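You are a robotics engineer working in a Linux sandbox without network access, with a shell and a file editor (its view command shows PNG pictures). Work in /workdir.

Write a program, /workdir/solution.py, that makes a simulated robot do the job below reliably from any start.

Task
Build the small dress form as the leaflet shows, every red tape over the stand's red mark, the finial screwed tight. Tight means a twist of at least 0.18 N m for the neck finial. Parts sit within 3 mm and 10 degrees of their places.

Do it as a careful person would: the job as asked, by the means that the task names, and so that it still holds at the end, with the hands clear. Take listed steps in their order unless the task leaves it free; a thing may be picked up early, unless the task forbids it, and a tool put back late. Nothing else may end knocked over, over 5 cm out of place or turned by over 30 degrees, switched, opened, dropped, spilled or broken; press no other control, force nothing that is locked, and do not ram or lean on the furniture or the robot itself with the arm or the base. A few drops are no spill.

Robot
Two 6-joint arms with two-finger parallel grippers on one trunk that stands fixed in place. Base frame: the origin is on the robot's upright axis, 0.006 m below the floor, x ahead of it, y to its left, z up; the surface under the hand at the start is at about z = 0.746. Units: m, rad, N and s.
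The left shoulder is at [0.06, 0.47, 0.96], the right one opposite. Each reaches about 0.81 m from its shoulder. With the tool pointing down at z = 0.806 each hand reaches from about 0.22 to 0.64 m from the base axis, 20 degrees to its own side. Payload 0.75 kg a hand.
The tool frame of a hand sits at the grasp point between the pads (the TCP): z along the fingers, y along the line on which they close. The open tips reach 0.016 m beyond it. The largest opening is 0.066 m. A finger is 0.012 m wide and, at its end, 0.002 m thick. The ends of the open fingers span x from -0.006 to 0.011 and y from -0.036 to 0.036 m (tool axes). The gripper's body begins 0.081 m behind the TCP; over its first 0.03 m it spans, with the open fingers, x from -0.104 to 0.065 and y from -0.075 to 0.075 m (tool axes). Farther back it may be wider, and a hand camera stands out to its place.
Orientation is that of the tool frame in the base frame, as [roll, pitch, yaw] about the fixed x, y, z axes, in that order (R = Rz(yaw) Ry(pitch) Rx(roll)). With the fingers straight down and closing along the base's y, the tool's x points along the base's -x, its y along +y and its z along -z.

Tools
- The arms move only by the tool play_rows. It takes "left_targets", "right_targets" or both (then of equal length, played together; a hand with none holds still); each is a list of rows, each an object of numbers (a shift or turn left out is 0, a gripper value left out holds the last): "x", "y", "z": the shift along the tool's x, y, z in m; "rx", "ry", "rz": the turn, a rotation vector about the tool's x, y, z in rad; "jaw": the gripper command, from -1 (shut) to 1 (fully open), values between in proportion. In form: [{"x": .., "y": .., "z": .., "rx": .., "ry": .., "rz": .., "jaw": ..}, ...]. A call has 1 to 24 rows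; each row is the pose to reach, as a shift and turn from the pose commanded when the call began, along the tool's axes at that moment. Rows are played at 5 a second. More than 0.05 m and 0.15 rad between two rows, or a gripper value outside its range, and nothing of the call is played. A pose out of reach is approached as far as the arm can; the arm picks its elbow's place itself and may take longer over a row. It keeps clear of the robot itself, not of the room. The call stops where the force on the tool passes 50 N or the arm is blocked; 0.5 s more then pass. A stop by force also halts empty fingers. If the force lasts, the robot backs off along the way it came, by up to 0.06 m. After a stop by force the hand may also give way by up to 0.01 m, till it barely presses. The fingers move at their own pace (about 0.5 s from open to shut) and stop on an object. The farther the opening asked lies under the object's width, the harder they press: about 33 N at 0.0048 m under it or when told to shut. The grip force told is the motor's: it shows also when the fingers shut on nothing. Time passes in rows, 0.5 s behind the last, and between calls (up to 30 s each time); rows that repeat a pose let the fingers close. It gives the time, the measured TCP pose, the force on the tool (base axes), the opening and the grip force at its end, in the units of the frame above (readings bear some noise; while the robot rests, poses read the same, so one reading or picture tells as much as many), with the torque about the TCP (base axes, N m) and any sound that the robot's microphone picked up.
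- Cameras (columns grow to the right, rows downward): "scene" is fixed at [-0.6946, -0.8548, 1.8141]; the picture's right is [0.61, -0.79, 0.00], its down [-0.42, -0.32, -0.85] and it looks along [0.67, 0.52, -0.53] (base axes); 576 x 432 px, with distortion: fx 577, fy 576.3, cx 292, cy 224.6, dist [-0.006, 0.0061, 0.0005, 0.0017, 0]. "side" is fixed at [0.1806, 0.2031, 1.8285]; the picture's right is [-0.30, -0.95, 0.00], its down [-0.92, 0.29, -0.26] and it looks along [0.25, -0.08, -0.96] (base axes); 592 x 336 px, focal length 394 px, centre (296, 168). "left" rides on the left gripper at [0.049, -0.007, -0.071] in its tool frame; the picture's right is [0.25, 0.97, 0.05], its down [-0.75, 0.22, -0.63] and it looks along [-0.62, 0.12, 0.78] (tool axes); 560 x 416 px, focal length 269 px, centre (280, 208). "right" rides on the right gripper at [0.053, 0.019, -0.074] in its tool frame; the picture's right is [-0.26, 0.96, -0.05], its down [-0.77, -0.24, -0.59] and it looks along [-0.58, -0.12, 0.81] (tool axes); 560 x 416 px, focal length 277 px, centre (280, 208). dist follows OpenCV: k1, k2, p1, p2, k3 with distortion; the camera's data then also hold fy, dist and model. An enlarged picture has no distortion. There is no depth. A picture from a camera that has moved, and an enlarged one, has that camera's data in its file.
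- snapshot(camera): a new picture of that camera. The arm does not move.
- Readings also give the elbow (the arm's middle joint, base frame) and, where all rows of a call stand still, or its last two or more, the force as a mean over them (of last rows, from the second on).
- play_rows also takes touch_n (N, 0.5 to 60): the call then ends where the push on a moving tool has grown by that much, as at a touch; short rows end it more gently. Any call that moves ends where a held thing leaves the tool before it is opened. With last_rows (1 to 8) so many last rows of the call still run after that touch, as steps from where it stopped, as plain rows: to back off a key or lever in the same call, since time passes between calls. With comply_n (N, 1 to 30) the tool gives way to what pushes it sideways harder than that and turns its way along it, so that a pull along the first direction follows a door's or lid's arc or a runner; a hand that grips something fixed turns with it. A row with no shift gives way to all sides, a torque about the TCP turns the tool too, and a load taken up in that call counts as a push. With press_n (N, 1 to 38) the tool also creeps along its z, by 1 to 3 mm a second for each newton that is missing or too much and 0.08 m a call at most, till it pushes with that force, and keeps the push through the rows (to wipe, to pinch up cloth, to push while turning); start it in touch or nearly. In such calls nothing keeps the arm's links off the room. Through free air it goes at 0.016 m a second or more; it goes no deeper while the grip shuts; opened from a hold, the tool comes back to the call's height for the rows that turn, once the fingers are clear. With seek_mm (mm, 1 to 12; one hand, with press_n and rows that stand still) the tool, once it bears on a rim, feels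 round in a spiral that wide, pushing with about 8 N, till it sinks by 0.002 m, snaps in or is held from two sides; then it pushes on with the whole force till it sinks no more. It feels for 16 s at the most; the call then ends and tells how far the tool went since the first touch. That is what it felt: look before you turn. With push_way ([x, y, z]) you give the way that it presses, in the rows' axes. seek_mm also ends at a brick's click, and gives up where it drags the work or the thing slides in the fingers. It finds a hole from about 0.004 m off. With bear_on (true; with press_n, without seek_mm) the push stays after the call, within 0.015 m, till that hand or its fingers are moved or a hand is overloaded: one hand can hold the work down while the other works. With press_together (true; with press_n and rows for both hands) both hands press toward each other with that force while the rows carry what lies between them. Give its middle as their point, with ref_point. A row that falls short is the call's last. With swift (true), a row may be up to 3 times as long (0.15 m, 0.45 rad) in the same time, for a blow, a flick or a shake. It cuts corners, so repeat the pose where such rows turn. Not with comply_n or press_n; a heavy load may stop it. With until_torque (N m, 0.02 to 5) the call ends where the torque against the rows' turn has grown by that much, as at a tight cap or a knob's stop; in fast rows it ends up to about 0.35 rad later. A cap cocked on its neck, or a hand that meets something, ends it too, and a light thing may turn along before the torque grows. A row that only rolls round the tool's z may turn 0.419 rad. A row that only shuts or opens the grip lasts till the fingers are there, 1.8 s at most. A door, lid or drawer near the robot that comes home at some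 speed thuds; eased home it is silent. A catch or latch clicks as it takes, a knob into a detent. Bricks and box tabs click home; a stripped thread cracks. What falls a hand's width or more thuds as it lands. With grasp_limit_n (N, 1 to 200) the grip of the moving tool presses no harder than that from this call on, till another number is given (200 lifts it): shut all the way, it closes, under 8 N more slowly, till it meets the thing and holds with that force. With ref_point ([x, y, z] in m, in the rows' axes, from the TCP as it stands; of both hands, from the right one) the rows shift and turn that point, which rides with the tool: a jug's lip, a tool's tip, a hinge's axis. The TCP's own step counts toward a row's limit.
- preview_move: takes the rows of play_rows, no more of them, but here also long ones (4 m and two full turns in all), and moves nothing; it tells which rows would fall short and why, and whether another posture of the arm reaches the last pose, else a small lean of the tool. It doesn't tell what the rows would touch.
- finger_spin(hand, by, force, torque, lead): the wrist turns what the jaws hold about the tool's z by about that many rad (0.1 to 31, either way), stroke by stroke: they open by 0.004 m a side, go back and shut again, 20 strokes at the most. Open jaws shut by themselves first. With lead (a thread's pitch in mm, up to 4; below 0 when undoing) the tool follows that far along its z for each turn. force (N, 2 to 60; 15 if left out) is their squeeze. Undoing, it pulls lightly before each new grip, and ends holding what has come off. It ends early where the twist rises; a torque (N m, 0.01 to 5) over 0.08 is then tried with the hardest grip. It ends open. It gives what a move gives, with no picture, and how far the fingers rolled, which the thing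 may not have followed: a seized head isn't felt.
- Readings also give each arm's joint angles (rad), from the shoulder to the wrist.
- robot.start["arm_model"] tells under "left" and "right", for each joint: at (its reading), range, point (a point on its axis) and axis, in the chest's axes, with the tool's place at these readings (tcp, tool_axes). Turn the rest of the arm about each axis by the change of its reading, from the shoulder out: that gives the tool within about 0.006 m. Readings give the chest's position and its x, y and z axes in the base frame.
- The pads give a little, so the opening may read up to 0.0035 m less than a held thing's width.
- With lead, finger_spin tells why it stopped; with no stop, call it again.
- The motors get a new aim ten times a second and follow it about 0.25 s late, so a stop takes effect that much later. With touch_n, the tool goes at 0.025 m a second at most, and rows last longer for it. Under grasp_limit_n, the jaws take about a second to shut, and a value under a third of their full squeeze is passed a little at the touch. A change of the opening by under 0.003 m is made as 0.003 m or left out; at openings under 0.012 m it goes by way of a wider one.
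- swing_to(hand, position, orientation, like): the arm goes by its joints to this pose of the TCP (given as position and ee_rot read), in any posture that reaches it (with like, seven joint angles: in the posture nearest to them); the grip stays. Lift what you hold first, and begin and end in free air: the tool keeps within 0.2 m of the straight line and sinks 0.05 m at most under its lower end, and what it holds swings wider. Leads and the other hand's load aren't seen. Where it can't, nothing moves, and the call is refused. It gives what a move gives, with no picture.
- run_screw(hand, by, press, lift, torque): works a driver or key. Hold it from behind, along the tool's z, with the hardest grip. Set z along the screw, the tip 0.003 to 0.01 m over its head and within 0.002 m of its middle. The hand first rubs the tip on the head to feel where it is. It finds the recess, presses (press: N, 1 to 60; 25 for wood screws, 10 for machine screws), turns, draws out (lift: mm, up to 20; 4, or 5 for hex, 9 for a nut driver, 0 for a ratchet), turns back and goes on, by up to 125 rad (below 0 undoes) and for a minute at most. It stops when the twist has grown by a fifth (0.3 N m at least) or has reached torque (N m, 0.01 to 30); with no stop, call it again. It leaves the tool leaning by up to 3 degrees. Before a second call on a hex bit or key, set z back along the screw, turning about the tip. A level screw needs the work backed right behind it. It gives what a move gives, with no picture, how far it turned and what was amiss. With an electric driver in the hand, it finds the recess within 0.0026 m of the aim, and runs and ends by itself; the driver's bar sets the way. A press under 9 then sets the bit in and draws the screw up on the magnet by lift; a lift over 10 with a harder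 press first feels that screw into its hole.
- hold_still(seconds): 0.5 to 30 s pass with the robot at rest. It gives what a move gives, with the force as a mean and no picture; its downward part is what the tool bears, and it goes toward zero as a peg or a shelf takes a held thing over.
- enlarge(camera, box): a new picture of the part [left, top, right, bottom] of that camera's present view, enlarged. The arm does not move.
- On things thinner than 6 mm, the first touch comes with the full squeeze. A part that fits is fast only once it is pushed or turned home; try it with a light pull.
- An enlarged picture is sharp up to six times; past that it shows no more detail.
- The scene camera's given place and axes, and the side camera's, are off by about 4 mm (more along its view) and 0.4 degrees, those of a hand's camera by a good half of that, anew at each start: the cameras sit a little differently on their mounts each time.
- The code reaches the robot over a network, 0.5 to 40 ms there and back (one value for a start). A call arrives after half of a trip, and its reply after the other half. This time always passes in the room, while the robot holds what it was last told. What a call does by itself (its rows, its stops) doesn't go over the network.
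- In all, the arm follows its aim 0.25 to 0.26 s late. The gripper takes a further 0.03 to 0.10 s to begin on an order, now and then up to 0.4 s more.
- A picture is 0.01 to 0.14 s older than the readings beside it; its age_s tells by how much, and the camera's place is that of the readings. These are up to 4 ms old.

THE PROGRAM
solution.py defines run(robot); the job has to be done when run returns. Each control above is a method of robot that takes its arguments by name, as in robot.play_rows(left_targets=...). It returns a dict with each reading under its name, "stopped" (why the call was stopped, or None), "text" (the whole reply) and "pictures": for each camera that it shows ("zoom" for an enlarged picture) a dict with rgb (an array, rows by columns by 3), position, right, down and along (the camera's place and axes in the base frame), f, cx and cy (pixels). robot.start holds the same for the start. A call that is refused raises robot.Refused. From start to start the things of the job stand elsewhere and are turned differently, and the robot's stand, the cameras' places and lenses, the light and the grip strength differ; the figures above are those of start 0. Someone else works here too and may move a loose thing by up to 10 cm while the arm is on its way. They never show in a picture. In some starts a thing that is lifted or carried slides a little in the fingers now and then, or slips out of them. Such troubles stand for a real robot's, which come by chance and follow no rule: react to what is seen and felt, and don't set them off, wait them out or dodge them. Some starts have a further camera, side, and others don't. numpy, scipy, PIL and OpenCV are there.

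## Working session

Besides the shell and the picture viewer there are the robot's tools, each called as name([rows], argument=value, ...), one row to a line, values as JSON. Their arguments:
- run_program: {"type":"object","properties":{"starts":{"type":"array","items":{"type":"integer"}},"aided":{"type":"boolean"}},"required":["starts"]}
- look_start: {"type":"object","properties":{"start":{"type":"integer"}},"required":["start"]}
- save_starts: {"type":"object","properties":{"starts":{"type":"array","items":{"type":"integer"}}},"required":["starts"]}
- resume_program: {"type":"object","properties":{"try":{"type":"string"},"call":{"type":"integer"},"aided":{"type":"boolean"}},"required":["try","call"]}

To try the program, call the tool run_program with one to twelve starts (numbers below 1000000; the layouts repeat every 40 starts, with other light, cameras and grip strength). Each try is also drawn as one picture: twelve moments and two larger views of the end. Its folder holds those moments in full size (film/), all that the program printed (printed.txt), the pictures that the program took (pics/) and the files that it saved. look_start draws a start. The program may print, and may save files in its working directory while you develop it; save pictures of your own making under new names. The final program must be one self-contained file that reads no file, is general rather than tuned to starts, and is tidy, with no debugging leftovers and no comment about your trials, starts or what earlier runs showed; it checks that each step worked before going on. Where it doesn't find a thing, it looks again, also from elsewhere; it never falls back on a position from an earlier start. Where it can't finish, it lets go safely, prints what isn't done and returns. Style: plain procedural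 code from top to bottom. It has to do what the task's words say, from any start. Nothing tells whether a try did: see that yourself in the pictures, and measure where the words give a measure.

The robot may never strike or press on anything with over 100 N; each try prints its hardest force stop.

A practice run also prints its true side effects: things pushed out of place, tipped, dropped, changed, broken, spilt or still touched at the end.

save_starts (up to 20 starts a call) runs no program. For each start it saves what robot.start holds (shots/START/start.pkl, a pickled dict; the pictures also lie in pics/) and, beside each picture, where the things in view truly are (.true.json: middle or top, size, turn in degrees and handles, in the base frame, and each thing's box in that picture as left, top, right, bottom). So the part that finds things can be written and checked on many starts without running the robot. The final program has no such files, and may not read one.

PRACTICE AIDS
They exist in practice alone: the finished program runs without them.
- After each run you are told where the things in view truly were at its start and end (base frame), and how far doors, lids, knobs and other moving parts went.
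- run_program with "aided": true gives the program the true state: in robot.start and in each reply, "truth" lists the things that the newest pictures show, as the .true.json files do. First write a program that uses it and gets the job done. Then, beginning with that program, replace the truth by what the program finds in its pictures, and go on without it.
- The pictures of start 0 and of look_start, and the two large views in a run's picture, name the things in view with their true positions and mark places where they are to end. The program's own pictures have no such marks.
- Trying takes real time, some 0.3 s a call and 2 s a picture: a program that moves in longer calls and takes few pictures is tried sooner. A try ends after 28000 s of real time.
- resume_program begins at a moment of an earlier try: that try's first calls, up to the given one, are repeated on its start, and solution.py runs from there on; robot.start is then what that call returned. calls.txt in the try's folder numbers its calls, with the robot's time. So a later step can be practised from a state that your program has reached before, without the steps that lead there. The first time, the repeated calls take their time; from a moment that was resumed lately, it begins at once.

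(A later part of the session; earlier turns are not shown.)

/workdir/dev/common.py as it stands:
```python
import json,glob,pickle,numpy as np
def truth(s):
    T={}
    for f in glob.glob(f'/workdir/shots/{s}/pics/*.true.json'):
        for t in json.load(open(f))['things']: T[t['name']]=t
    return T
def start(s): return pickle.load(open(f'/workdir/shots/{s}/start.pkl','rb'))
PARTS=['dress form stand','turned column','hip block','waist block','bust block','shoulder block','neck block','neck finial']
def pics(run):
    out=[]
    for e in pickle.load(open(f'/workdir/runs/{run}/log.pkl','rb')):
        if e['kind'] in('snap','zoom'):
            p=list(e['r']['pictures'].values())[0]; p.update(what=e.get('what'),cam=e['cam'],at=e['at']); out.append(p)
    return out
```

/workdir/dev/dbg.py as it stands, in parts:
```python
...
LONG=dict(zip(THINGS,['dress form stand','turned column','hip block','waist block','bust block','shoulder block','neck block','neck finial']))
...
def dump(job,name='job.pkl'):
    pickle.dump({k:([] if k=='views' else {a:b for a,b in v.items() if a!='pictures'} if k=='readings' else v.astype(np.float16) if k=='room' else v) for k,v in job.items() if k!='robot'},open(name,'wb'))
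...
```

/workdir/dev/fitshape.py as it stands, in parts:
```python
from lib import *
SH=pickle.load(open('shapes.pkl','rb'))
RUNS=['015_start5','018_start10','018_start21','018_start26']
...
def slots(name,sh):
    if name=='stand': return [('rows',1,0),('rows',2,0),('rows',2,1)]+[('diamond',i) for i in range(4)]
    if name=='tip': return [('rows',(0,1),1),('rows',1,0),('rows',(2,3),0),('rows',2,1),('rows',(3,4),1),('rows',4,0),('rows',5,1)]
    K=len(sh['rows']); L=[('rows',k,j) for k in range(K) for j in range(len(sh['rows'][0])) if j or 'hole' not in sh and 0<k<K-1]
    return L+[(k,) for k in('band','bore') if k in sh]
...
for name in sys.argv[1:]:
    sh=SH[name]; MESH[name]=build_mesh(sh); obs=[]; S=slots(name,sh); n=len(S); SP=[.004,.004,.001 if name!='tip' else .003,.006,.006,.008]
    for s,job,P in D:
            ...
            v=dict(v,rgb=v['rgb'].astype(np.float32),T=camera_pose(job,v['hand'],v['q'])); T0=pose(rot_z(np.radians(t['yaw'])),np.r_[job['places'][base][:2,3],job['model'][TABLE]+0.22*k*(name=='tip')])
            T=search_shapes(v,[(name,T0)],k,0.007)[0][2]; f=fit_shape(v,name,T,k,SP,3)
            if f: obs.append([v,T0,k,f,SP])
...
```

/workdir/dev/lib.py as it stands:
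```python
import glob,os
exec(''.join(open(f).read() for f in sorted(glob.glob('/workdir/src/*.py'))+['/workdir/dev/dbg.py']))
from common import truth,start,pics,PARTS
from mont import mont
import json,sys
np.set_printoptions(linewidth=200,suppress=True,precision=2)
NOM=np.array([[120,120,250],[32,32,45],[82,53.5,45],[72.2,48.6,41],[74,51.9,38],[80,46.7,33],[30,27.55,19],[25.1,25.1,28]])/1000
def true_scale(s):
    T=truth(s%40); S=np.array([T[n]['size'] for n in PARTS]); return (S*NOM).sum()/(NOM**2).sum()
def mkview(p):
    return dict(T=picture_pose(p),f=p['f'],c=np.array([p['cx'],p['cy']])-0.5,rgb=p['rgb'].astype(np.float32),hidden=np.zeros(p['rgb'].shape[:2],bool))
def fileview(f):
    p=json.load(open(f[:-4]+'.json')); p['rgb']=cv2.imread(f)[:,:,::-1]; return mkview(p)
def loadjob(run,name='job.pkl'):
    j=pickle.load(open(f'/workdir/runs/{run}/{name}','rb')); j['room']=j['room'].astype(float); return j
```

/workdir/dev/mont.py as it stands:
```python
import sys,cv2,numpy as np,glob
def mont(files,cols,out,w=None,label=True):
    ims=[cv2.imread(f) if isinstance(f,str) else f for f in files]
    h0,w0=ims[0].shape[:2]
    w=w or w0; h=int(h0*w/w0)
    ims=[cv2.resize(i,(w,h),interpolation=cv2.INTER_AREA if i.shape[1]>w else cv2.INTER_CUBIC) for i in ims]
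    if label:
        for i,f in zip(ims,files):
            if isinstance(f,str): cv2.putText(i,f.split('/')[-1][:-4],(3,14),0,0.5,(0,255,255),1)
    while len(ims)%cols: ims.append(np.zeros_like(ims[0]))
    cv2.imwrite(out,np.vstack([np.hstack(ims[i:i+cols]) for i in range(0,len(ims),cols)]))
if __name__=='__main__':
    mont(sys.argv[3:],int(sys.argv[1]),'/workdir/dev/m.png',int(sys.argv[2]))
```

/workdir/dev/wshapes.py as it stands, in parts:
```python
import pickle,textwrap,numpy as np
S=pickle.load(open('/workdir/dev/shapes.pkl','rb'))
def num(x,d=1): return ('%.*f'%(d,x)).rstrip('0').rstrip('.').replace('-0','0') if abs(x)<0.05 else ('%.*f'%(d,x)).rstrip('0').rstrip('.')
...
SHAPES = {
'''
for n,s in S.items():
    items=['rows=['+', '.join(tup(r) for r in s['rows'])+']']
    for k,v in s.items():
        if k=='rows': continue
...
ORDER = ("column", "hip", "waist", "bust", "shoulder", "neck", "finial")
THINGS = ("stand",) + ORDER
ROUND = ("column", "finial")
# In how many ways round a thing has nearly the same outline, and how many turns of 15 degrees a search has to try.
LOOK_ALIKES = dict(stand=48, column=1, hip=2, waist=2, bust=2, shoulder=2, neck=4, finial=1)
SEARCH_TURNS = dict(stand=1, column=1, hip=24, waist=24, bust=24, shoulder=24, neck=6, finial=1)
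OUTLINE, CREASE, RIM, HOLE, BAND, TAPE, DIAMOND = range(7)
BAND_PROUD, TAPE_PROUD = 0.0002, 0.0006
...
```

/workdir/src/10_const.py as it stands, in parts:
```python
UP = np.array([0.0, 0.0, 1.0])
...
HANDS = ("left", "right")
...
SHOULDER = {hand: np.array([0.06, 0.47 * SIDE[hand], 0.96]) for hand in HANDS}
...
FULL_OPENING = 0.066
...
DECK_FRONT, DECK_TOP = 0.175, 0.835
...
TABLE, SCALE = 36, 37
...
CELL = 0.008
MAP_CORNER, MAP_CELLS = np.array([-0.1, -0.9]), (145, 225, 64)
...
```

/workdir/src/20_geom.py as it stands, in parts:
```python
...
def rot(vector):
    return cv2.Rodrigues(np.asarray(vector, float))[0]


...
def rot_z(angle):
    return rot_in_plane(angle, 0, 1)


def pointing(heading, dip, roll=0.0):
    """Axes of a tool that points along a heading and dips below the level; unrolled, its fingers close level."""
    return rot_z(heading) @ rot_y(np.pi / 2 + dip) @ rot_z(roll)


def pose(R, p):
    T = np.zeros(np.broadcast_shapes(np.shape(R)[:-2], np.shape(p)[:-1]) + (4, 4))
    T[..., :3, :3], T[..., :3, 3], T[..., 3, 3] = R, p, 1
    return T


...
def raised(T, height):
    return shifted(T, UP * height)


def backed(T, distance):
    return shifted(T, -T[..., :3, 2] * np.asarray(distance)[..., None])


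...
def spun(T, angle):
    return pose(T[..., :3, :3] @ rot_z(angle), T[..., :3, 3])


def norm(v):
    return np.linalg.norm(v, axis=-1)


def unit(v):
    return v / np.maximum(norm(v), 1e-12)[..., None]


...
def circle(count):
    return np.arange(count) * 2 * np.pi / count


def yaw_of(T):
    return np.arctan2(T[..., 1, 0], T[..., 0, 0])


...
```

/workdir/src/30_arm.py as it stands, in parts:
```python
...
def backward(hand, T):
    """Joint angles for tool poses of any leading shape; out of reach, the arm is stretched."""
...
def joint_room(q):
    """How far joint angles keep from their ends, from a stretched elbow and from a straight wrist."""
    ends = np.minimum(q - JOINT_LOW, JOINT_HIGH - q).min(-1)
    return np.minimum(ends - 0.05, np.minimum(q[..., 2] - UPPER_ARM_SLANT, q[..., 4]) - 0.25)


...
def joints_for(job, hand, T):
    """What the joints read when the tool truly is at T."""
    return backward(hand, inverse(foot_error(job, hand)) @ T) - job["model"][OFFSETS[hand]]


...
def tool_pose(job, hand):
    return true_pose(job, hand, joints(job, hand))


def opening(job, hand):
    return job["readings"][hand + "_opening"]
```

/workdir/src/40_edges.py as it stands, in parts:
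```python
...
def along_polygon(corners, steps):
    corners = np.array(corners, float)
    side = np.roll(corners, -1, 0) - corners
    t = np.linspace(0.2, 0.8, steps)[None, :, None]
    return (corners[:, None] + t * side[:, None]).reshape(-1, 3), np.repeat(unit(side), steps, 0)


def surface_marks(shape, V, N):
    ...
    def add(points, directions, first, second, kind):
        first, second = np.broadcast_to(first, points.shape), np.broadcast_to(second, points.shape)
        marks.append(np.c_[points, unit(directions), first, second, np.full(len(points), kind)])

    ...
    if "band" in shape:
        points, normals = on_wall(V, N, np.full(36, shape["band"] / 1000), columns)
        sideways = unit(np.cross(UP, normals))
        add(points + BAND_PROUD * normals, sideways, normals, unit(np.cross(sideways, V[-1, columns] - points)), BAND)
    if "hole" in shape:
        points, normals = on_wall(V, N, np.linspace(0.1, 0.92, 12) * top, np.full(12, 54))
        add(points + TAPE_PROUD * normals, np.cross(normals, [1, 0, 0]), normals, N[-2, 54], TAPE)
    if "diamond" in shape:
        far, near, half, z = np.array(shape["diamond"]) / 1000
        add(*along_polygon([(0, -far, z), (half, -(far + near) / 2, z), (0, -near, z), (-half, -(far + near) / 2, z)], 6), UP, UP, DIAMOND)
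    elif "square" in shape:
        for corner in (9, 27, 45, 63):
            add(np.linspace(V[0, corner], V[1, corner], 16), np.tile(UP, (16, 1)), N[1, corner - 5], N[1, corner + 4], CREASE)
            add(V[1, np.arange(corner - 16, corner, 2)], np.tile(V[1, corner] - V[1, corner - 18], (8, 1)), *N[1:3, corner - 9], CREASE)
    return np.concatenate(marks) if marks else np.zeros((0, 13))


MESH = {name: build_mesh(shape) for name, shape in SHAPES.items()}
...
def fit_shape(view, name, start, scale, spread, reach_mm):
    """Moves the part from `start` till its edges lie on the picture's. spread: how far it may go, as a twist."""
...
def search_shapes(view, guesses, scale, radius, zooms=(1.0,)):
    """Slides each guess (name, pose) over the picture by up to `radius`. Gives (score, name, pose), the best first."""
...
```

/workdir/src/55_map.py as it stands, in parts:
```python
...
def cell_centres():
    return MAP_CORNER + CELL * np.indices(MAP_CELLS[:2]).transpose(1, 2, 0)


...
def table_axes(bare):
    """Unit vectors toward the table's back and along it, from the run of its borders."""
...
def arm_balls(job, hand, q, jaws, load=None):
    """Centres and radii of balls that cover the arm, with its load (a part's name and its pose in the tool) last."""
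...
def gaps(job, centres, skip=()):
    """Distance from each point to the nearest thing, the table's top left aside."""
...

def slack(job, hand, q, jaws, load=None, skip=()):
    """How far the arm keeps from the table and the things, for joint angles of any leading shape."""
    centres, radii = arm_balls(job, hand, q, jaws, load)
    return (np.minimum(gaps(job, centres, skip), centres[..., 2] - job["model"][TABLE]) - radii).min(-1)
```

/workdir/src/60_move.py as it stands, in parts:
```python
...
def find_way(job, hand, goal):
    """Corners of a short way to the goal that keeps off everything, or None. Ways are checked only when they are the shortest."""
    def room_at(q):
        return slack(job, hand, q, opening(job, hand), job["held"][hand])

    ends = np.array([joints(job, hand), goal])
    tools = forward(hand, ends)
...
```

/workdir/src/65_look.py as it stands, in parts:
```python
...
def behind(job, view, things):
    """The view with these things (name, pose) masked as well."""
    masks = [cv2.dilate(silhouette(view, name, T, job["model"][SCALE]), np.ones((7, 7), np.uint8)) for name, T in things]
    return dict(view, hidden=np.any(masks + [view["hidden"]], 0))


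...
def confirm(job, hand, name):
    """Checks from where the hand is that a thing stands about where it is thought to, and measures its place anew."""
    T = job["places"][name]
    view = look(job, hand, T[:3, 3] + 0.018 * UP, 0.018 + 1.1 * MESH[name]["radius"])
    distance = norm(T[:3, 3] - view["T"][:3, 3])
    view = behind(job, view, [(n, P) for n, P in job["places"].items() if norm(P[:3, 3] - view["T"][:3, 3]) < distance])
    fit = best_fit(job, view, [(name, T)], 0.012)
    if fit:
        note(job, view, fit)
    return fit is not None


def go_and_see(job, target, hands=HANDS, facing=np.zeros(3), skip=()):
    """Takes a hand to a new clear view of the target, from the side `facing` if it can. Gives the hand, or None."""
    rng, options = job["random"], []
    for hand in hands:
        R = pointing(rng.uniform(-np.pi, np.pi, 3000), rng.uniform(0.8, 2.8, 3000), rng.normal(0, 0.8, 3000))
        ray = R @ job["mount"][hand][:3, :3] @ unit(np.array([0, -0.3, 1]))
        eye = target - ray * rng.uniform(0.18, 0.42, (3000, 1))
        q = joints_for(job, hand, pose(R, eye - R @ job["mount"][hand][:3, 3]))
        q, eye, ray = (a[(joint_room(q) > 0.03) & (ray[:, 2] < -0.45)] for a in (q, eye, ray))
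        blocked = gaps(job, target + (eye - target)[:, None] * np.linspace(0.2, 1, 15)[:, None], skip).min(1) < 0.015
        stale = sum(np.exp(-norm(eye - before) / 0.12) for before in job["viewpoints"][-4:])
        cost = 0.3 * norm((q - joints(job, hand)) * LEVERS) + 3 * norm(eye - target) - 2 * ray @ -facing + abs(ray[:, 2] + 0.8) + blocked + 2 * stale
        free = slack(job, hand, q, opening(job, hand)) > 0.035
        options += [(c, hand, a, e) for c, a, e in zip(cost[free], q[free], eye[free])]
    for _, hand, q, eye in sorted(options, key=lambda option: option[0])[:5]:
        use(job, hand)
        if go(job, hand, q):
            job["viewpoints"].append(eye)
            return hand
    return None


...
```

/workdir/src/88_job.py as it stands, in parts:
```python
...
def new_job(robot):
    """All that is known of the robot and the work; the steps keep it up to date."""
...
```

View /workdir/dev/m.png

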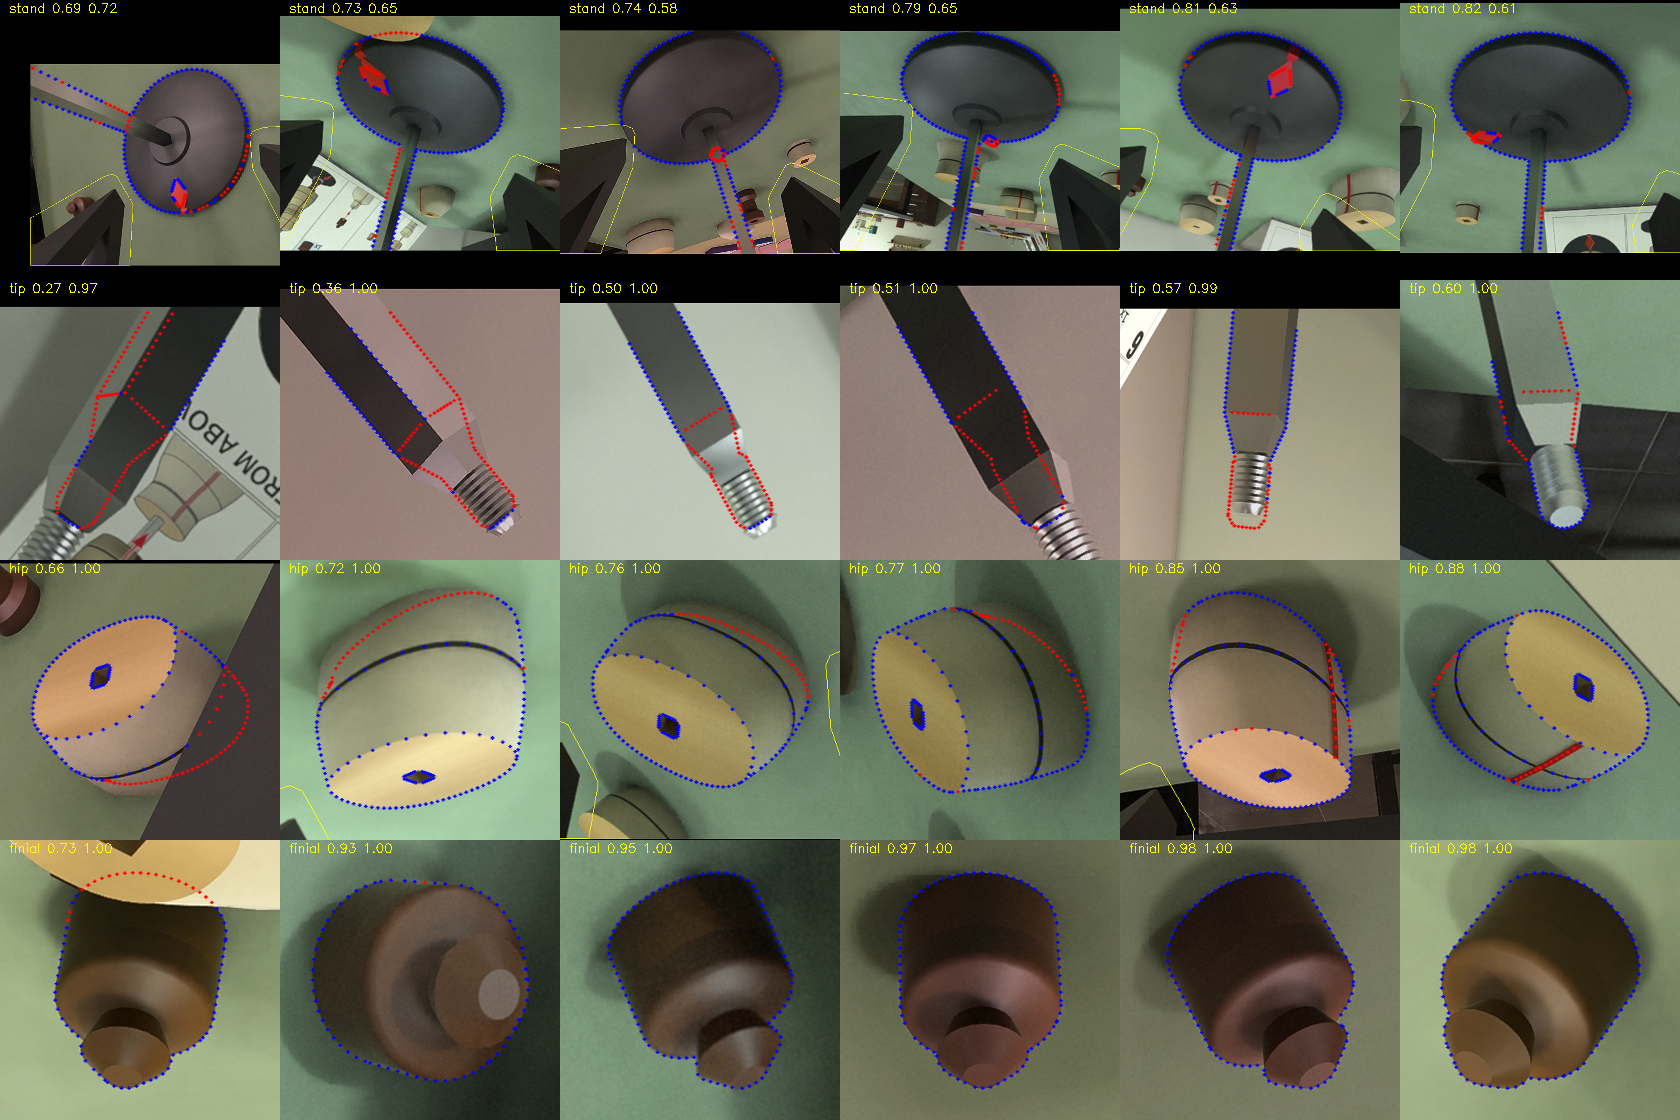

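```bash
cd /workdir/dev && grep -h "released column\|released hip" ../runs/01[012]*/log.txt | head -4; python3 - <<'EOF'
import pickle
S=pickle.load(open('shapes.pkl','rb')); r=S['hip']['rows']; r[0]=(0,39.5,24,26); r[1]=(7.5,40.5,24.4,27.8); r[2]=(15,41,24.4,29)
S['tip']['rows']=[(0,4),(12,4),(18,2.6),(18.1,2.9),(28.5,2.9),(30,2)]
S['stand']['diamond']=(57,30,8,43.5,11,13,15)
pickle.dump(S,open('shapes.pkl','wb'))
p='/workdir/src/40_edges.py'; s=open(p).read()
a=s.index("        far, near, half, z"); b=s.index('    elif "square"')
s=s[:a]+'''        far, near, half, mid, z0, z1, z2 = np.array(shape["diamond"]) / 1000
        add(*along_polygon([(0, -far, z0), (half, -mid, z1), (0, -near, z2), (-half, -mid, z1)], 6), UP, UP, DIAMOND)
'''+s[b:]
open(p,'w').write(s)
s=open('fitshape.py').read().replace("T=search_shapes(v,[(name,T0)],k,0.007)[0][2]; f=fit_shape(v,name,T,k,SP,3)","T=search_shapes(v,[(name,T0)],k,0.007)[0][2] if name!='tip' else T0; f=fit_shape(v,name,T,k,SP,2)").replace(".001 if name!='tip' else .003",".001")
open('fitshape.py','w').write(s)
EOF
python3 wshapes.py; time python3 fitshape.py stand tip hip shoulder
```

```text
released column [0.485, 0.002, 0.768] -103.0 0 [0.747, 0.789]
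released hip [0.366, 0.174, 0.787] 173.0 0 [0.766, 0.808]
stand [0.36 0.77 0.79 0.82 0.83 0.83 0.85 0.87 0.88 0.88 0.88 0.9  0.9  0.95]
[[0.0, 60.0], [6.0, 60.0], [7.1, 59.6], [15.0, 20.0], [19.0, 17.5], [19.1, 4.0], [232.0, 4.0], [238.9, 2.8], [239.0, 2.8], [248.0, 2.8], [250.0, 1.8]] {'diamond': array([57.18, 30.13,  8.37, 43.93, 11.  , 13.  , 15.  ])}
tip [0.3  0.45 0.48 0.52 0.6  0.62 0.71 0.73 0.75 0.77 0.77 0.8 ]
[[0.0, 4.0], [14.4, 4.0], [19.4, 2.5], [19.5, 2.9], [28.4, 2.9], [30.0, 1.9]] {}
[[-0.7 -1.7 -2.  13.2 -0.4 -0.4 -1.1 -0.8 -1.1 -0.8 -0.  -0.8  0.5 -0.   0.9  0.7  0.9  0.7 -0.4  0.3  0.6 -0.8 -0.9 -1.4]
 [ 0.5 -0.1  0.7 -2.1 -0.1 -0.3 -0.3  0.2 -0.4 -0.8 -0.1 -0.8  1.3  0.2 -0.3  0.2 -0.4 -0.4 -0.6  0.2  0.   0.5  0.5  0.3]
 [ 1.   1.8 -1.5 -2.9  1.8  1.9  1.7  2.6  0.6  1.6  1.4  1.5 -0.1  1.5 -0.3  1.8  1.2  1.3  1.5  1.1  1.   0.6  0.6  0.6]]
hip [0.59 0.82 0.89 0.89 0.91 0.91 0.91 0.92 0.92 0.93 0.95 0.95 0.96 0.97]
[[0.0, 40.0, 24.0, 27.9], [7.5, 40.8, 24.4, 28.8], [15.0, 41.0, 24.5, 28.9], [22.5, 40.9, 24.5, 29.0], [30.0, 39.9, 24.3, 28.2], [37.5, 38.1, 23.8, 26.9], [45.0, 36.1, 23.3, 25.3]] {'band': np.float64(19.93)}
shoulder [0.04 0.79 0.86 0.9  0.92 0.92 0.92 0.93 0.93 0.94 0.94 0.94 0.95 0.95]
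[[0.0, 37.0, 23.9, 22.9], [6.0, 39.0, 21.9, 22.3], [12.0, 40.0, 20.2, 21.5], [16.0, 39.7, 19.1, 20.7], [19.0, 39.0, 18.3, 19.9], [22.0, 37.9, 17.6, 19.0], [25.0, 34.0, 16.7, 17.8], [29.0, 24.8, 15.3, 16.0], [33.0, 14.9, 13.7, 13.8]] {}
real	0m46.723s
user	0m46.422s
sys	0m0.396s
```

View /workdir/dev/m.png

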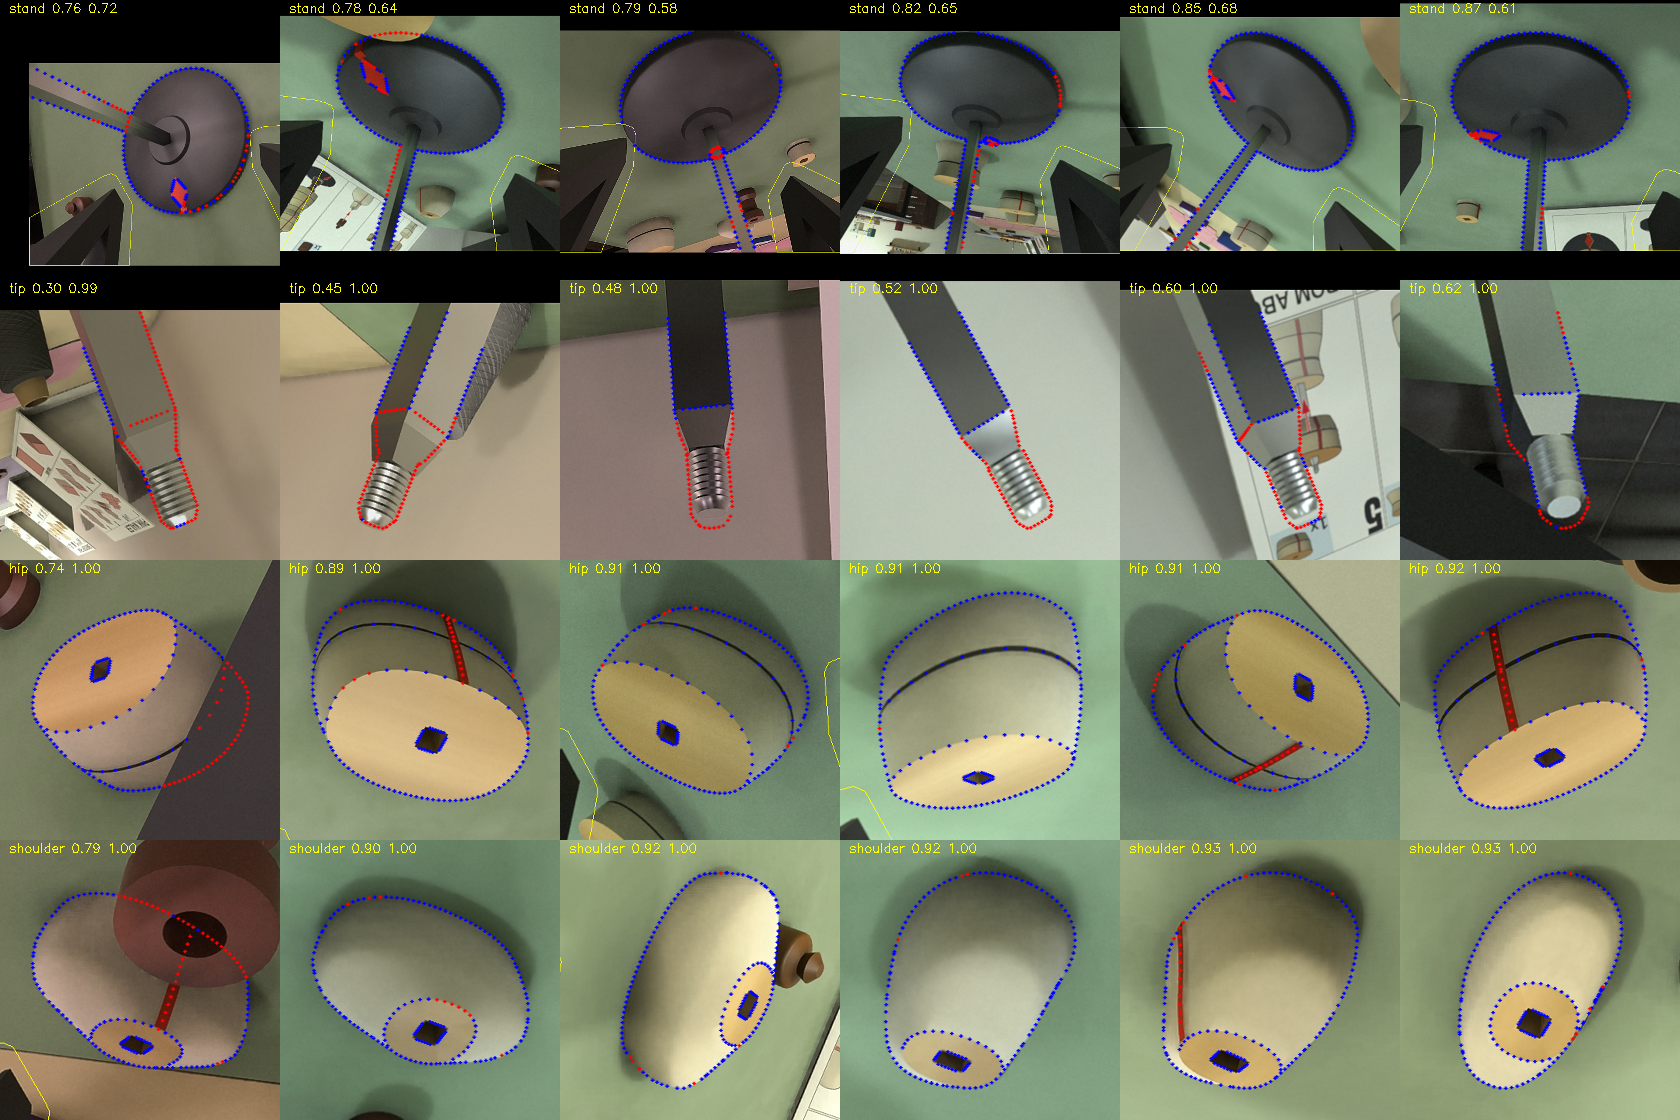

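```bash
cd /workdir/dev && sed -i "s/('diamond',i) for i in range(4)/('diamond',i) for i in range(7)/" fitshape.py && python3 - <<'EOF'
import pickle
S=pickle.load(open('shapes.pkl','rb')); r=S['stand']['rows']; r[6:]=[(235.5,4),(240.5,2.5),(240.6,2.9),(249,2.9),(250,2)]
pickle.dump(S,open('shapes.pkl','wb'))
EOF
python3 fitshape.py stand waist bust neck column; python3 wshapes.py; grep -h "released stand" ../runs/012*/log.txt | head -1;  grep -h "released" ../runs/01[01]*/log.txt | head -12; python3 -c "
from lib import *
print([round((truth(s)[PARTS[0]]['size'][2])/true_scale(s)*1000,1) for s in range(0,40,3)],true_scale(36),true_scale(8))"
```

```text
stand [0.36 0.79 0.81 0.84 0.87 0.89 0.9  0.9  0.91 0.92 0.92 0.95 0.95 0.96]
[[0.0, 60.0], [6.9, 60.0], [8.0, 59.5], [15.0, 20.0], [19.0, 17.5], [19.1, 4.0], [235.5, 4.0], [240.5, 2.5], [240.6, 2.9], [249.0, 2.9], [250.0, 2.0]] {'diamond': array([58.43, 29.83,  8.15, 44.1 ,  9.97, 13.71, 16.02])}
waist [0.89 0.9  0.9  0.9  0.91 0.92 0.93 0.93 0.93 0.93 0.94 0.95 0.95 0.97]
[[0.0, 36.1, 23.3, 25.4], [5.9, 33.6, 22.4, 23.4], [11.7, 30.8, 21.4, 21.1], [17.6, 28.4, 20.3, 19.3], [23.4, 27.6, 20.1, 18.6], [29.3, 27.9, 20.3, 18.7], [35.1, 28.6, 20.8, 18.9], [41.0, 29.9, 22.1, 19.5]] {'band': np.float64(22.96)}
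bust [0.06 0.8  0.84 0.85 0.86 0.88 0.88 0.88 0.9  0.9  0.9  0.91 0.93 0.93]
[[0.0, 29.9, 22.1, 19.5], [5.4, 31.4, 24.9, 20.3], [10.9, 32.9, 26.5, 21.1], [16.3, 34.3, 29.0, 21.8], [21.7, 35.0, 28.8, 22.4], [27.1, 35.3, 27.4, 22.8], [32.6, 35.8, 25.5, 22.9], [38.0, 37.1, 23.9, 23.0]] {'band': np.float64(17.81)}
neck [0.08 0.23 0.88 0.89 0.89 0.9  0.93 0.93 0.93 0.93 0.94 0.95 0.96 0.96]
[[0.0, 15.0, 13.7, 13.8], [3.0, 13.7, 13.3, 13.3], [7.0, 13.0, 12.9, 12.9], [13.0, 12.6, 12.6, 12.5], [19.0, 12.5, 12.5, 12.5]] {'band': np.float64(3.91)}
column [0.   0.06 0.88 0.91 0.92 0.96 0.97 0.98 0.98 0.99 0.99 0.99 0.99 0.99]
[[0.0, 15.9], [10.0, 15.9], [15.0, 10.9], [30.0, 11.0], [35.0, 15.9], [45.0, 16.0]] {'bore': np.float64(6.16)}
[np.float64(249.5), np.float64(250.3), np.float64(249.9), np.float64(249.9), np.float64(249.5), np.float64(249.8), np.float64(249.9), np.float64(249.9), np.float64(249.6), np.float64(249.9), np.float64(250.0), np.float64(250.0), np.float64(250.4), np.float64(249.8)] 0.9424420644610035 0.9976980579700248
```

```bash
cd /workdir && python3 - <<'EOF'
import pickle
S=pickle.load(open('dev/shapes.pkl','rb')); r=S['stand']['rows']; r[3:6]=[(16,18),(20,17.5),(20.1,4)]
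pickle.dump(S,open('dev/shapes.pkl','wb'))
p='/workdir/dev/wshapes.py'; s=open(p).read()
s=s.replace('''ROUND = ("column", "finial")
''','''ROUND = ("column", "finial")
SEAT = dict(zip(ORDER, 0.02 + np.cumsum([0] + [SHAPES[name]["rows"][-1][0] / 1000 for name in ORDER])))
GRIP_HEIGHT = dict(column=0.0225, hip=0.024, waist=0.026, bust=0.022, shoulder=0.016, neck=0.012, finial=0.01)
GRIP_DIPS = np.radians([28, 34, 45, 60, 75, 90, 110, 125, 139])
''')
open(p,'w').write(s)
p='/workdir/src/55_map.py'; s=open(p).read()
a=s.index("def slack")
s=s[:a]+'''def ball_gaps(job, hand, q, jaws, load=None, skip=()):
    """How far each of the arm's balls keeps from the table and the things, and their radii."""
    centres, radii = arm_balls(job, hand, q, jaws, load)
    return np.minimum(gaps(job, centres, skip), centres[..., 2] - job["model"][TABLE]) - radii, radii


def slack(job, hand, q):
    """How far the arm, with what it holds, would keep from everything, for joint angles of any leading shape."""
    return ball_gaps(job, hand, q, opening(job, hand), job["held"][hand])[0].min(-1)
'''
open(p,'w').write(s)
p='/workdir/src/60_move.py'; s=open(p).read()
s=s.replace('''    def room_at(q):
        return slack(job, hand, q, opening(job, hand), job["held"][hand])

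''','').replace("room_at(","slack(job, hand, ")
open(p,'w').write(s)
p='/workdir/src/65_look.py'; s=open(p).read()
s=s.replace("slack(job, hand, q, opening(job, hand))","slack(job, hand, q)")
s=s.replace('''        ray = R @ job["mount"][hand][:3, :3] @ unit(np.array([0, -0.3, 1]))
''','''        clear = rng.choice([(-0.7, -0.45, 1), (0.7, -0.45, 1)] if job["held"][hand] else [(0, -0.3, 1)], 3000)
        ray = np.einsum("nij,nj->ni", R @ job["mount"][hand][:3, :3], unit(clear))
''')
s=s.replace('''    view = behind(job, view, [(n, P) for n, P in job["places"].items() if norm(P[:3, 3] - view["T"][:3, 3]) < distance])
''','''    nearer = [(n, P) for n, P in job["places"].items() if norm(P[:3, 3] - view["T"][:3, 3]) < distance]
    if job["held"][hand]:
        nearer.append((job["held"][hand][0], tool_pose(job, hand) @ job["held"][hand][1]))
    view = behind(job, view, nearer)
''')
open(p,'w').write(s)
EOF
python3 dev/wshapes.py
cat > src/70_plan.py <<'EOF'


# ---------------------------------------------------------------- choosing hands and grips

def grips(job, name):
    """Tool poses, in the part's frame, that take it across its narrow side with the fingertips clear of its foot."""
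    scale, rows = job["model"][SCALE], MESH[name]["rows"]
    shallow = np.where(np.sin(GRIP_DIPS) < 0.7, 0.005, 0.0)
    lowest = 0.004 + (0.016 - shallow) * np.sin(GRIP_DIPS) + np.maximum(0.011 * np.cos(GRIP_DIPS), -0.005 * np.cos(GRIP_DIPS))
    if MESH[name]["height"] < 0.03:
        shallow += (lowest - GRIP_HEIGHT[name]) / np.sin(GRIP_DIPS) * (np.sin(GRIP_DIPS) > 0.8)
        lowest = np.where(np.sin(GRIP_DIPS) > 0.8, GRIP_HEIGHT[name], lowest)
    z = np.maximum(GRIP_HEIGHT[name], lowest)
    y = np.interp(z / scale, rows[:, 0], rows[:, 3] - rows[:, 2]) * scale / 2
    headings = circle(LOOK_ALIKES[name])[:, None]
    return backed(pose(pointing(headings, GRIP_DIPS), np.c_[0 * z, y, z]), shallow).reshape(-1, 4, 4)


def jaws_for(job, name):
    return min(FULL_OPENING, MESH[name]["rows"][:, 2:].sum(1).max() * job["model"][SCALE] + 0.022)


def effort(job, hand, name, tools):
    """How awkward it is to pass through a list of tool poses (each of any leading shape); infinite if it can't be done."""
    q = joints_for(job, hand, np.stack(tools, -3))
    room = joint_room(q).min(-1)
    possible = (room > 0) & (abs(np.diff(q, axis=-2)).max((-1, -2)) < 0.8)
    gap, radii = ball_gaps(job, hand, q[possible], jaws_for(job, name), skip=(name,))
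    ease = gap / (0.0015 + 0.25 * radii)
    cost = np.full(room.shape, np.inf)
    cost[possible] = np.where(ease.min((-1, -2)) > 1, np.exp(-room[possible] / 0.08) + 0.1 * np.exp(1 - ease).sum(-1).max(-1), np.inf)
    return cost


def spins(name, places):
    """The poses that amount to the same for this part, along a new axis."""
    return spun(places[..., None, :, :], circle(18 if name in ROUND else 1))


def table_effort(job, hand, name, places, grip):
    """The effort to take or leave the part at places on the table; the grips run along the last axis."""
    T = places[..., None, :, :] @ grip
    return effort(job, hand, name, [backed(T, APPROACH), backed(T, APPROACH / 2), T, raised(T, LIFT)])


def seat(job, name):
    return raised(job["places"]["stand"], SEAT[name] * job["model"][SCALE])


def rod_above(job, name):
    """The length of rod that stands above the part's seat."""
    return (MESH["stand"]["height"] - SEAT[name]) * job["model"][SCALE]


def rod_effort(job, hand, name, grip):
    """The effort to bring the part down the rod and let it go, for each of its spins and each grip."""
    T = spins(name, seat(job, name))[:, None] @ grip
    way = [raised(T, height) for height in np.linspace(rod_above(job, name) + HOVER, 0, 6)]
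    cost = effort(job, hand, name, way + [backed(T, APPROACH / 2)] + [backed(T, APPROACH)] * (name not in ORDER[-2:]))
    return np.where((grip[:, 2, 2] < -0.995) | (name != "finial"), cost, np.inf)


def free_places(job, name):
    """Places on the table where the part could be set down with room round it."""
    radius, z = MESH[name]["radius"] * job["model"][SCALE], job["model"][TABLE]
    spots = cell_centres()[::3, ::3][job["table"][::3, ::3] > radius + 0.025]
    spots = np.c_[spots, np.full(len(spots), z)]
    reach = np.array([norm((spots - SHOULDER[hand])[:, :2]) for hand in HANDS])
    good = (gaps(job, spots + 0.008 * UP, (name,)) > radius + 0.015) & (reach.min(0) < 0.68) & (reach.min(0) > 0.25)
    spots = spots[good][np.argsort(reach.max(0)[good] + job["random"].uniform(0, 0.5, good.sum()))[:40]]
    return pose(rot_z(circle(1 if name in ROUND else 12) + job["random"].uniform(0, 1, (len(spots), 1))), spots[:, None]).reshape(-1, 4, 4)


def plan_route(job, name):
    """The least effort from each grip of each hand to the part's seat, by way of up to two new grips on the table.

    Also gives the places for taking a new grip, and the least effort from each of them."""
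    grip, places = grips(job, name), free_places(job, name)
    from_grip = {hand: rod_effort(job, hand, name, grip).min(0) for hand in HANDS}
    at_place = {hand: table_effort(job, hand, name, spins(name, places), grip).min(1) for hand in HANDS}
    for _ in range(2):
        from_place = NEW_GRIP + np.min([at_place[hand] + from_grip[hand] for hand in HANDS], (0, 2))
        for hand in HANDS:
            from_grip[hand] = np.minimum(from_grip[hand], (at_place[hand] + from_place[:, None]).min(0, initial=np.inf))
    return from_grip, places, from_place


def choose_grip(job, name, from_grip):
    """The hand and the tool pose with which to take the part from where it stands, and the effort of the whole route."""
    grip, poses = grips(job, name), spins(name, job["places"][name])
    cost = np.array([table_effort(job, hand, name, poses, grip) + from_grip[hand] for hand in HANDS])
    hand, spin, k = np.unravel_index(cost.argmin(), cost.shape)
    return HANDS[hand], poses[spin] @ grip[k], cost.min()
EOF
cat >> src/10_const.py <<'EOF'

# The straight way in to a grip, the lift after it, and the height over the rod's tip at which a part arrives.
APPROACH, LIFT, HOVER = 0.07, 0.05, 0.025
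NEW_GRIP = 1.0
EOF
cat > dev/offline.py <<'EOF'
from lib import *
def fake(s):
    T=truth(s); st=start(s)
    class R: start=st
    job=new_job(R); z=T[PARTS[0]]['foot_top_z'][0]; job['model'][TABLE]=z; job['model'][SCALE]=true_scale(s); job['calibrated']=True
    for n in THINGS: t=T[LONG[n]]; job['places'][n]=pose(rot_z(np.radians(t['yaw'])),t['centre'][:2]+[z])
    return job,T
if __name__=='__main__':
    job,T=fake(5)
    for k,t in T.items():
        if k not in PARTS: print(k,t['centre'],t['size'],t['yaw'],t['foot_top_z'])
    for r in ('015_start5','018_start10','018_start21','018_start26'):
        j=loadjob(r); b=j['table']>0; back,along=table_axes(b); xy=cell_centres()[b]; t=truth(int(r.split('start')[1]))['dress form leaflet']; c=np.array(t['centre'][:2])
        print(r,np.degrees(np.arctan2(back[1],back[0])),t['yaw'],t['size'],np.array([((xy-c)@back).min(),((xy-c)@back).max(),((xy-c)@along).min(),((xy-c)@along).max()]))
EOF
cd dev; python3 offline.py
```

```text
dress form leaflet [0.617, 0.282, 0.879] [0.432, 0.198, 0.273] -85.0 [0.742, 1.015]
grey thread cone [0.676, -0.111, 0.803] [0.076, 0.074, 0.123] -57.0 [0.742, 0.865]
015_start5 5.0 -85.0 [0.432, 0.198, 0.273] [-0.47  0.13 -0.67  0.24]
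018_start10 34.00000000000001 -56.0 [0.427, 0.196, 0.27] [-0.48  0.12 -0.68  0.23]Traceback (most recent call last):
  File "/workdir/dev/offline.py", line 13, in <module>
    j=loadjob(r); b=j['table']>0; back,along=table_axes(b); xy=cell_centres()[b]; t=truth(int(r.split('start')[1]))['dress form leaflet']; c=np.array(t['centre'][:2])
                                                                                    ~~~~~~~~~~~~~~~~~~~~~~~~~~~~~~~^^^^^^^^^^^^^^^^^^^^^^
KeyError: 'dress form leaflet'
```

```bash
cd /workdir/dev && cat > offline.py <<'EOF'
from lib import *
def fake(s):
    T=truth(s); st=start(s)
    class R: start=st
    job=new_job(R); z=T[PARTS[0]]['foot_top_z'][0]; job['model'][TABLE]=z; job['model'][SCALE]=true_scale(s); job['calibrated']=True
    for n in THINGS: t=T[LONG[n]]; job['places'][n]=pose(rot_z(np.radians(t['yaw'])),t['centre'][:2]+[z])
    if s==21: T['dress form leaflet']=dict(centre=[0.713,0.246,0.88],yaw=-95,size=[.43,.2,.27])
    t=T['dress form leaflet']; xy=cell_centres(); A=rot_z(np.radians(t['yaw']+90))[:2,:2]; d=(xy-t['centre'][:2])@A; H=CELL*np.arange(MAP_CELLS[2])
    bare=(d[...,0]>-.475)&(d[...,0]<.125)&(d[...,1]>-.675)&(d[...,1]<.235); solid=(d[...,:1]>.135)|(xy[...,:1]<DECK_FRONT)&(z+H<DECK_TOP)
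    for k,t in T.items():
        if k not in PARTS:
            e=abs((xy-t['centre'][:2])@rot_z(np.radians(t['yaw']))[:2,:2])[...,None,:]; w=np.array(t['size'][:2])/2*np.c_[H*0+1,1-H/t['size'][2]*('leaflet' in k)*0.8]+0.01
            m=(e<w).all(-1)&(H<t['size'][2]+.01); solid|=m; bare&=~m[...,0]
    for hand in HANDS: solid |= (norm(xy - SHOULDER[hand][:2]) < 0.065)[..., None] & (z + H < SHOULDER[hand][2] + 0.03)
    job["room"] = (ndimage.distance_transform_edt(~solid) - ndimage.distance_transform_edt(solid) - 0.5 + solid) * CELL
    job["table"] = ndimage.distance_transform_edt(bare & (xy[..., 0] > DECK_FRONT)) * CELL
    return job
def fakes():
    for s in range(40):
        try: j=fake(s)
        except KeyError as e: print(s,'missing',e); continue
        yield s,j
if __name__=='__main__':
    for s,job in fakes():
        o=[]; t=time.time()
        for n in ORDER:
            g=grips(job,n); r=[rod_effort(job,h,n,g).min() for h in HANDS]; p=[table_effort(job,h,n,spins(n,job['places'][n]),g).min() for h in HANDS]
            o.append('%s %s|%s'%(n[:2],'%.1f'%min(p),'%.1f'%min(r))); job['places'][n]=seat(job,n)
        print(s,job['places']['stand'][:2,3],round(np.degrees(yaw_of(job['places']['stand']))),' '.join(o).replace('inf',' - ').replace('0.','.'))
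EOF
python3 offline.py
```

```text
0 [0.53 0.03] -12 co .0|.1 hi .0|.0 wa .0|.0 bu .1|.0 sh .1|.0 ne .1|.1 fi .1| - 
1 [ 0.38 -0.08] -177 co .1|.0 hi .6|.0 wa .0|.0 bu .0|.0 sh .1|.0 ne .1|.0 fi .4|.0
2 [0.48 0.07] 8 co .1|.0 hi .0|.0 wa .0|.0 bu .0|.0 sh .1|.0 ne .1|.0 fi .1| - 
3 [0.28 0.08] 74 co .0|.0 hi .1|.0 wa .0|.0 bu .0|.0 sh .1|.0 ne .2|.0 fi .1|.0
4 missing 'dress form leaflet'
5 [0.42 0.01] 3 co .0|.0 hi .0|.0 wa .1|.0 bu .0|.0 sh .1|.0 ne .1|.0 fi .1| - 
6 [0.38 0.27] 62 co .2|.0 hi .0|.0 wa .0|.0 bu .2|.0 sh .2|.0 ne .1|.0 fi .1|.0
7 [0.52 0.02] 177 co .0|.1 hi .0|.1 wa .0|.0 bu .0|.0 sh .1|.0 ne .1|.1 fi .1| - 
8 [ 0.37 -0.01] -89 co .0|.0 hi .1|.0 wa .0|.0 bu .0|.0 sh  - |.0 ne .1|.0 fi .1| - 
9 missing 'dress form leaflet'
10 [0.33 0.18] 43 co .3|.1 hi .1|.0 wa .2|.0 bu .1|.0 sh .1|.0 ne .3|.0 fi .6|.0
11 [0.41 0.05] -95 co .0|.0 hi .0|.0 wa .0|.0 bu  - |.0 sh  - |.0 ne .1|.0 fi .1| - 
12 [ 0.42 -0.04] -106 co .0|.0 hi .0|.0 wa .0|.0 bu .0|.0 sh .1|.0 ne .3|.0 fi .1| - 
13 missing 'yaw'
14 [ 0.36 -0.03] 3 co .0|.0 hi .7|.0 wa .0|.0 bu .0|.0 sh .1|.0 ne .1|.0 fi .1| - 
15 [0.5  0.11] -119 co .1|.0 hi .0| -  wa .1|.2 bu .0|.1 sh .2|.2 ne .1|.1 fi .1| - 
16 missing 'dress form leaflet'
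17 [0.38 0.01] 26 co .0|.0 hi .0|.0 wa  - |.0 bu  - |.0 sh .1|.0 ne .1|.0 fi .1| - 
18 missing 'dress form leaflet'
19 [0.38 0.09] 172 co .1|.1 hi .0|.0 wa .0|.0 bu .1|.0 sh  - |.0 ne .1|.0 fi .1|.0
20 missing 'dress form leaflet'
21 [0.49 0.06] -91 co .0|.0 hi .0|.0 wa .0|.0 bu .0|.0 sh .1|.0 ne .2|.1 fi .1| - 
22 missing 'dress form leaflet'
23 missing 'dress form leaflet'
24 [ 0.32 -0.04] 123 co .0|.0 hi .3|.0 wa .0|.0 bu .1|.0 sh .1|.0 ne .1|.0 fi .1|.0
25 [0.4  0.14] 119 co .0|.1 hi .0|.3 wa .0|.2 bu .1|.1 sh .1|.0 ne  - |.0 fi .1|.0
26 [0.33 0.03] -91 co .0|.0 hi .0|.0 wa .1|.0 bu  - |.0 sh .1|.0 ne .3|.0 fi .1|.0
27 [0.49 0.03] 19 co .0|.1 hi .0|.0 wa .0|.0 bu .0|.0 sh .1|.0 ne .1|.1 fi .1| - 
28 missing 'dress form leaflet'
29 [ 0.42 -0.07] -113 co .0|.0 hi .0|.1 wa .0|.1 bu .0|.1 sh .1|.0 ne .1|.0 fi .1| - 
30 [0.5  0.02] -93 co .0|.1 hi .2|.1 wa .0|.0 bu .1|.0 sh .1|.0 ne .1|.1 fi .1| - 
31 [0.37 0.09] 176 co .0|.1 hi .0|.0 wa .0|.0 bu .3|.0 sh .3|.0 ne .1|.0 fi .1|.0
32 [0.48 0.02] 47 co .0|.1 hi .0| -  wa .0|.7 bu .0|.2 sh .1|.1 ne .1|.1 fi .1| - 
33 [0.43 0.14] 137 co .1|.0 hi .0| -  wa .3| -  bu .1|.1 sh .1|.1 ne .1|.1 fi .1|.0
34 missing 'dress form leaflet'
35 missing 'dress form leaflet'
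36 [0.37 0.17] 179 co .2|.1 hi  - |.0 wa .0|.0 bu .9|.0 sh  - |.0 ne .1|.0 fi .2|.0
37 missing 'dress form leaflet'
38 [0.39 0.07] -122 co .0|.0 hi .1|.0 wa .0|.0 bu .0|.0 sh .1|.0 ne .1|.0 fi .1|.1
39 [ 0.48 -0.04] -171 co .0|.1 hi .1|.0 wa .0|.0 bu .0|.0 sh .1|.0 ne .1|.0 fi .1| - 
```

```bash
cd /workdir/dev && grep -l "dress form leaflet" ../runs/*/* 2>/dev/null | head -20; ls ../runs/014_start9; python3 - <<'EOF'
s=open('offline.py').read()
s=s.replace("    t=T['dress form leaflet'];","    T={k:dict(dict(yaw=0),**t) for k,t in T.items()}; t=T.get('dress form leaflet',dict(centre=[.68,.25,0],yaw=-90));")
open('offline.py','w').write(s)
EOF
cat > far.py <<'EOF'
from offline import *
for s,job in fakes():
    for n in ORDER:
        g=grips(job,n); P=job['places'][n]
        def best(g): return min(table_effort(job,h,n,spins(n,P),g).min() for h in HANDS)
        if best(g)>0.7:
            sk=[a for a in range(5,50,5) if min(best(pose(rot_z(np.radians(a*k)),[0,0,0])@g) for k in(-1,1))<0.9]
            ln=[a for a in range(5,50,5) if min(best(pose(rot([np.radians(a*k),0,0])@g[:,:3,:3],g[:,:3,3]+UP*np.sin(np.radians(a))*.034)) for k in(-1,1))<0.9]
            ik=max(joint_room(backward(h,spins(n,P)[:,None]@g)).max() for h in HANDS)
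            d=[(P[:3,3]-SHOULDER[h])[:2] for h in HANDS]
            print(s,n,round(best(g),2),'scale %.2f'%job['model'][SCALE],P[:2,3],norm(np.array(d)),[int(np.degrees(np.arccos(abs(unit(x)@P[:2,0])))) for x in d],'ik %.2f'%ik,'skew',sk[:1],'lean',ln[:1])
        job['places'][n]=seat(job,n)
EOF
python3 far.py
```

```text
../runs/003_start3/printed.txt
../runs/003_start3/solution.py
../runs/003_start8/printed.txt
../runs/003_start8/solution.py
../runs/003_start9/solution.py
../runs/005_start1/printed.txt
../runs/005_start1/solution.py
../runs/005_start18/printed.txt
../runs/005_start18/solution.py
../runs/005_start24/log.pkl
../runs/005_start24/printed.txt
../runs/005_start24/solution.py
../runs/005_start34/printed.txt
../runs/005_start34/solution.py
../runs/006_start1/log.pkl
../runs/006_start1/solution.py
../runs/006_start24/log.pkl
../runs/006_start24/solution.py
../runs/006_start8/log.pkl
../runs/006_start8/solution.py
calls.txt
film
film.png
pics
pics.pkl
printed.txt
solution.py
4 waist inf scale 1.06 [0.61 0.28] [0.58 0.93] [82, 25] ik 0.10 skew [35] lean []
8 shoulder inf scale 1.00 [ 0.62 -0.11] [0.8  0.66] [24, 55] ik -0.11 skew [10] lean [10]
9 column inf scale 1.05 [0.73 0.18] [0.73 0.94] [21, 45] ik -0.05 skew [] lean []
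9 shoulder 0.92 scale 1.05 [ 0.64 -0.14] [0.84 0.67] [34, 41] ik 0.02 skew [5] lean [5]
11 bust inf scale 0.94 [ 0.22 -0.3 ] [0.79 0.23] [17, 72] ik 0.66 skew [5] lean [5]
11 shoulder inf scale 0.94 [0.26 0.39] [0.21 0.88] [68, 11] ik 0.64 skew [5] lean [5]
13 missing 'size'
16 shoulder inf scale 1.03 [ 0.57 -0.12] [0.78 0.62] [11, 72] ik -0.08 skew [10] lean [5]
17 waist inf scale 1.08 [0.53 0.12] [0.58 0.75] [61, 30] ik 0.21 skew [25] lean [15]
17 bust inf scale 1.08 [ 0.26 -0.26] [0.76 0.29] [7, 51] ik 0.60 skew [5] lean [5]
19 shoulder inf scale 0.94 [ 0.62 -0.09] [0.79 0.68] [44, 57] ik -0.25 skew [25] lean [20]
23 shoulder 0.75 scale 1.07 [ 0.56 -0.14] [0.8 0.6] [8, 74] ik 0.05 skew [5] lean [5]
25 neck inf scale 0.96 [0.57 0.06] [0.65 0.74] [1, 86] ik 0.18 skew [] lean []
26 bust inf scale 0.94 [0.55 0.02] [0.67 0.69] [35, 52] ik 0.10 skew [25] lean [10]
28 bust inf scale 0.98 [0.56 0.05] [0.66 0.72] [67, 27] ik -0.08 skew [] lean [20]
36 hip inf scale 0.94 [0.24 0.41] [0.19 0.9 ] [86, 3] ik 0.59 skew [5] lean [5]
36 bust 0.89 scale 0.94 [ 0.5  -0.04] [0.68 0.61] [17, 69] ik 0.15 skew [5] lean [5]
36 shoulder inf scale 0.94 [0.55 0.12] [0.6  0.77] [39, 46] ik 0.28 skew [10] lean [5]
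```

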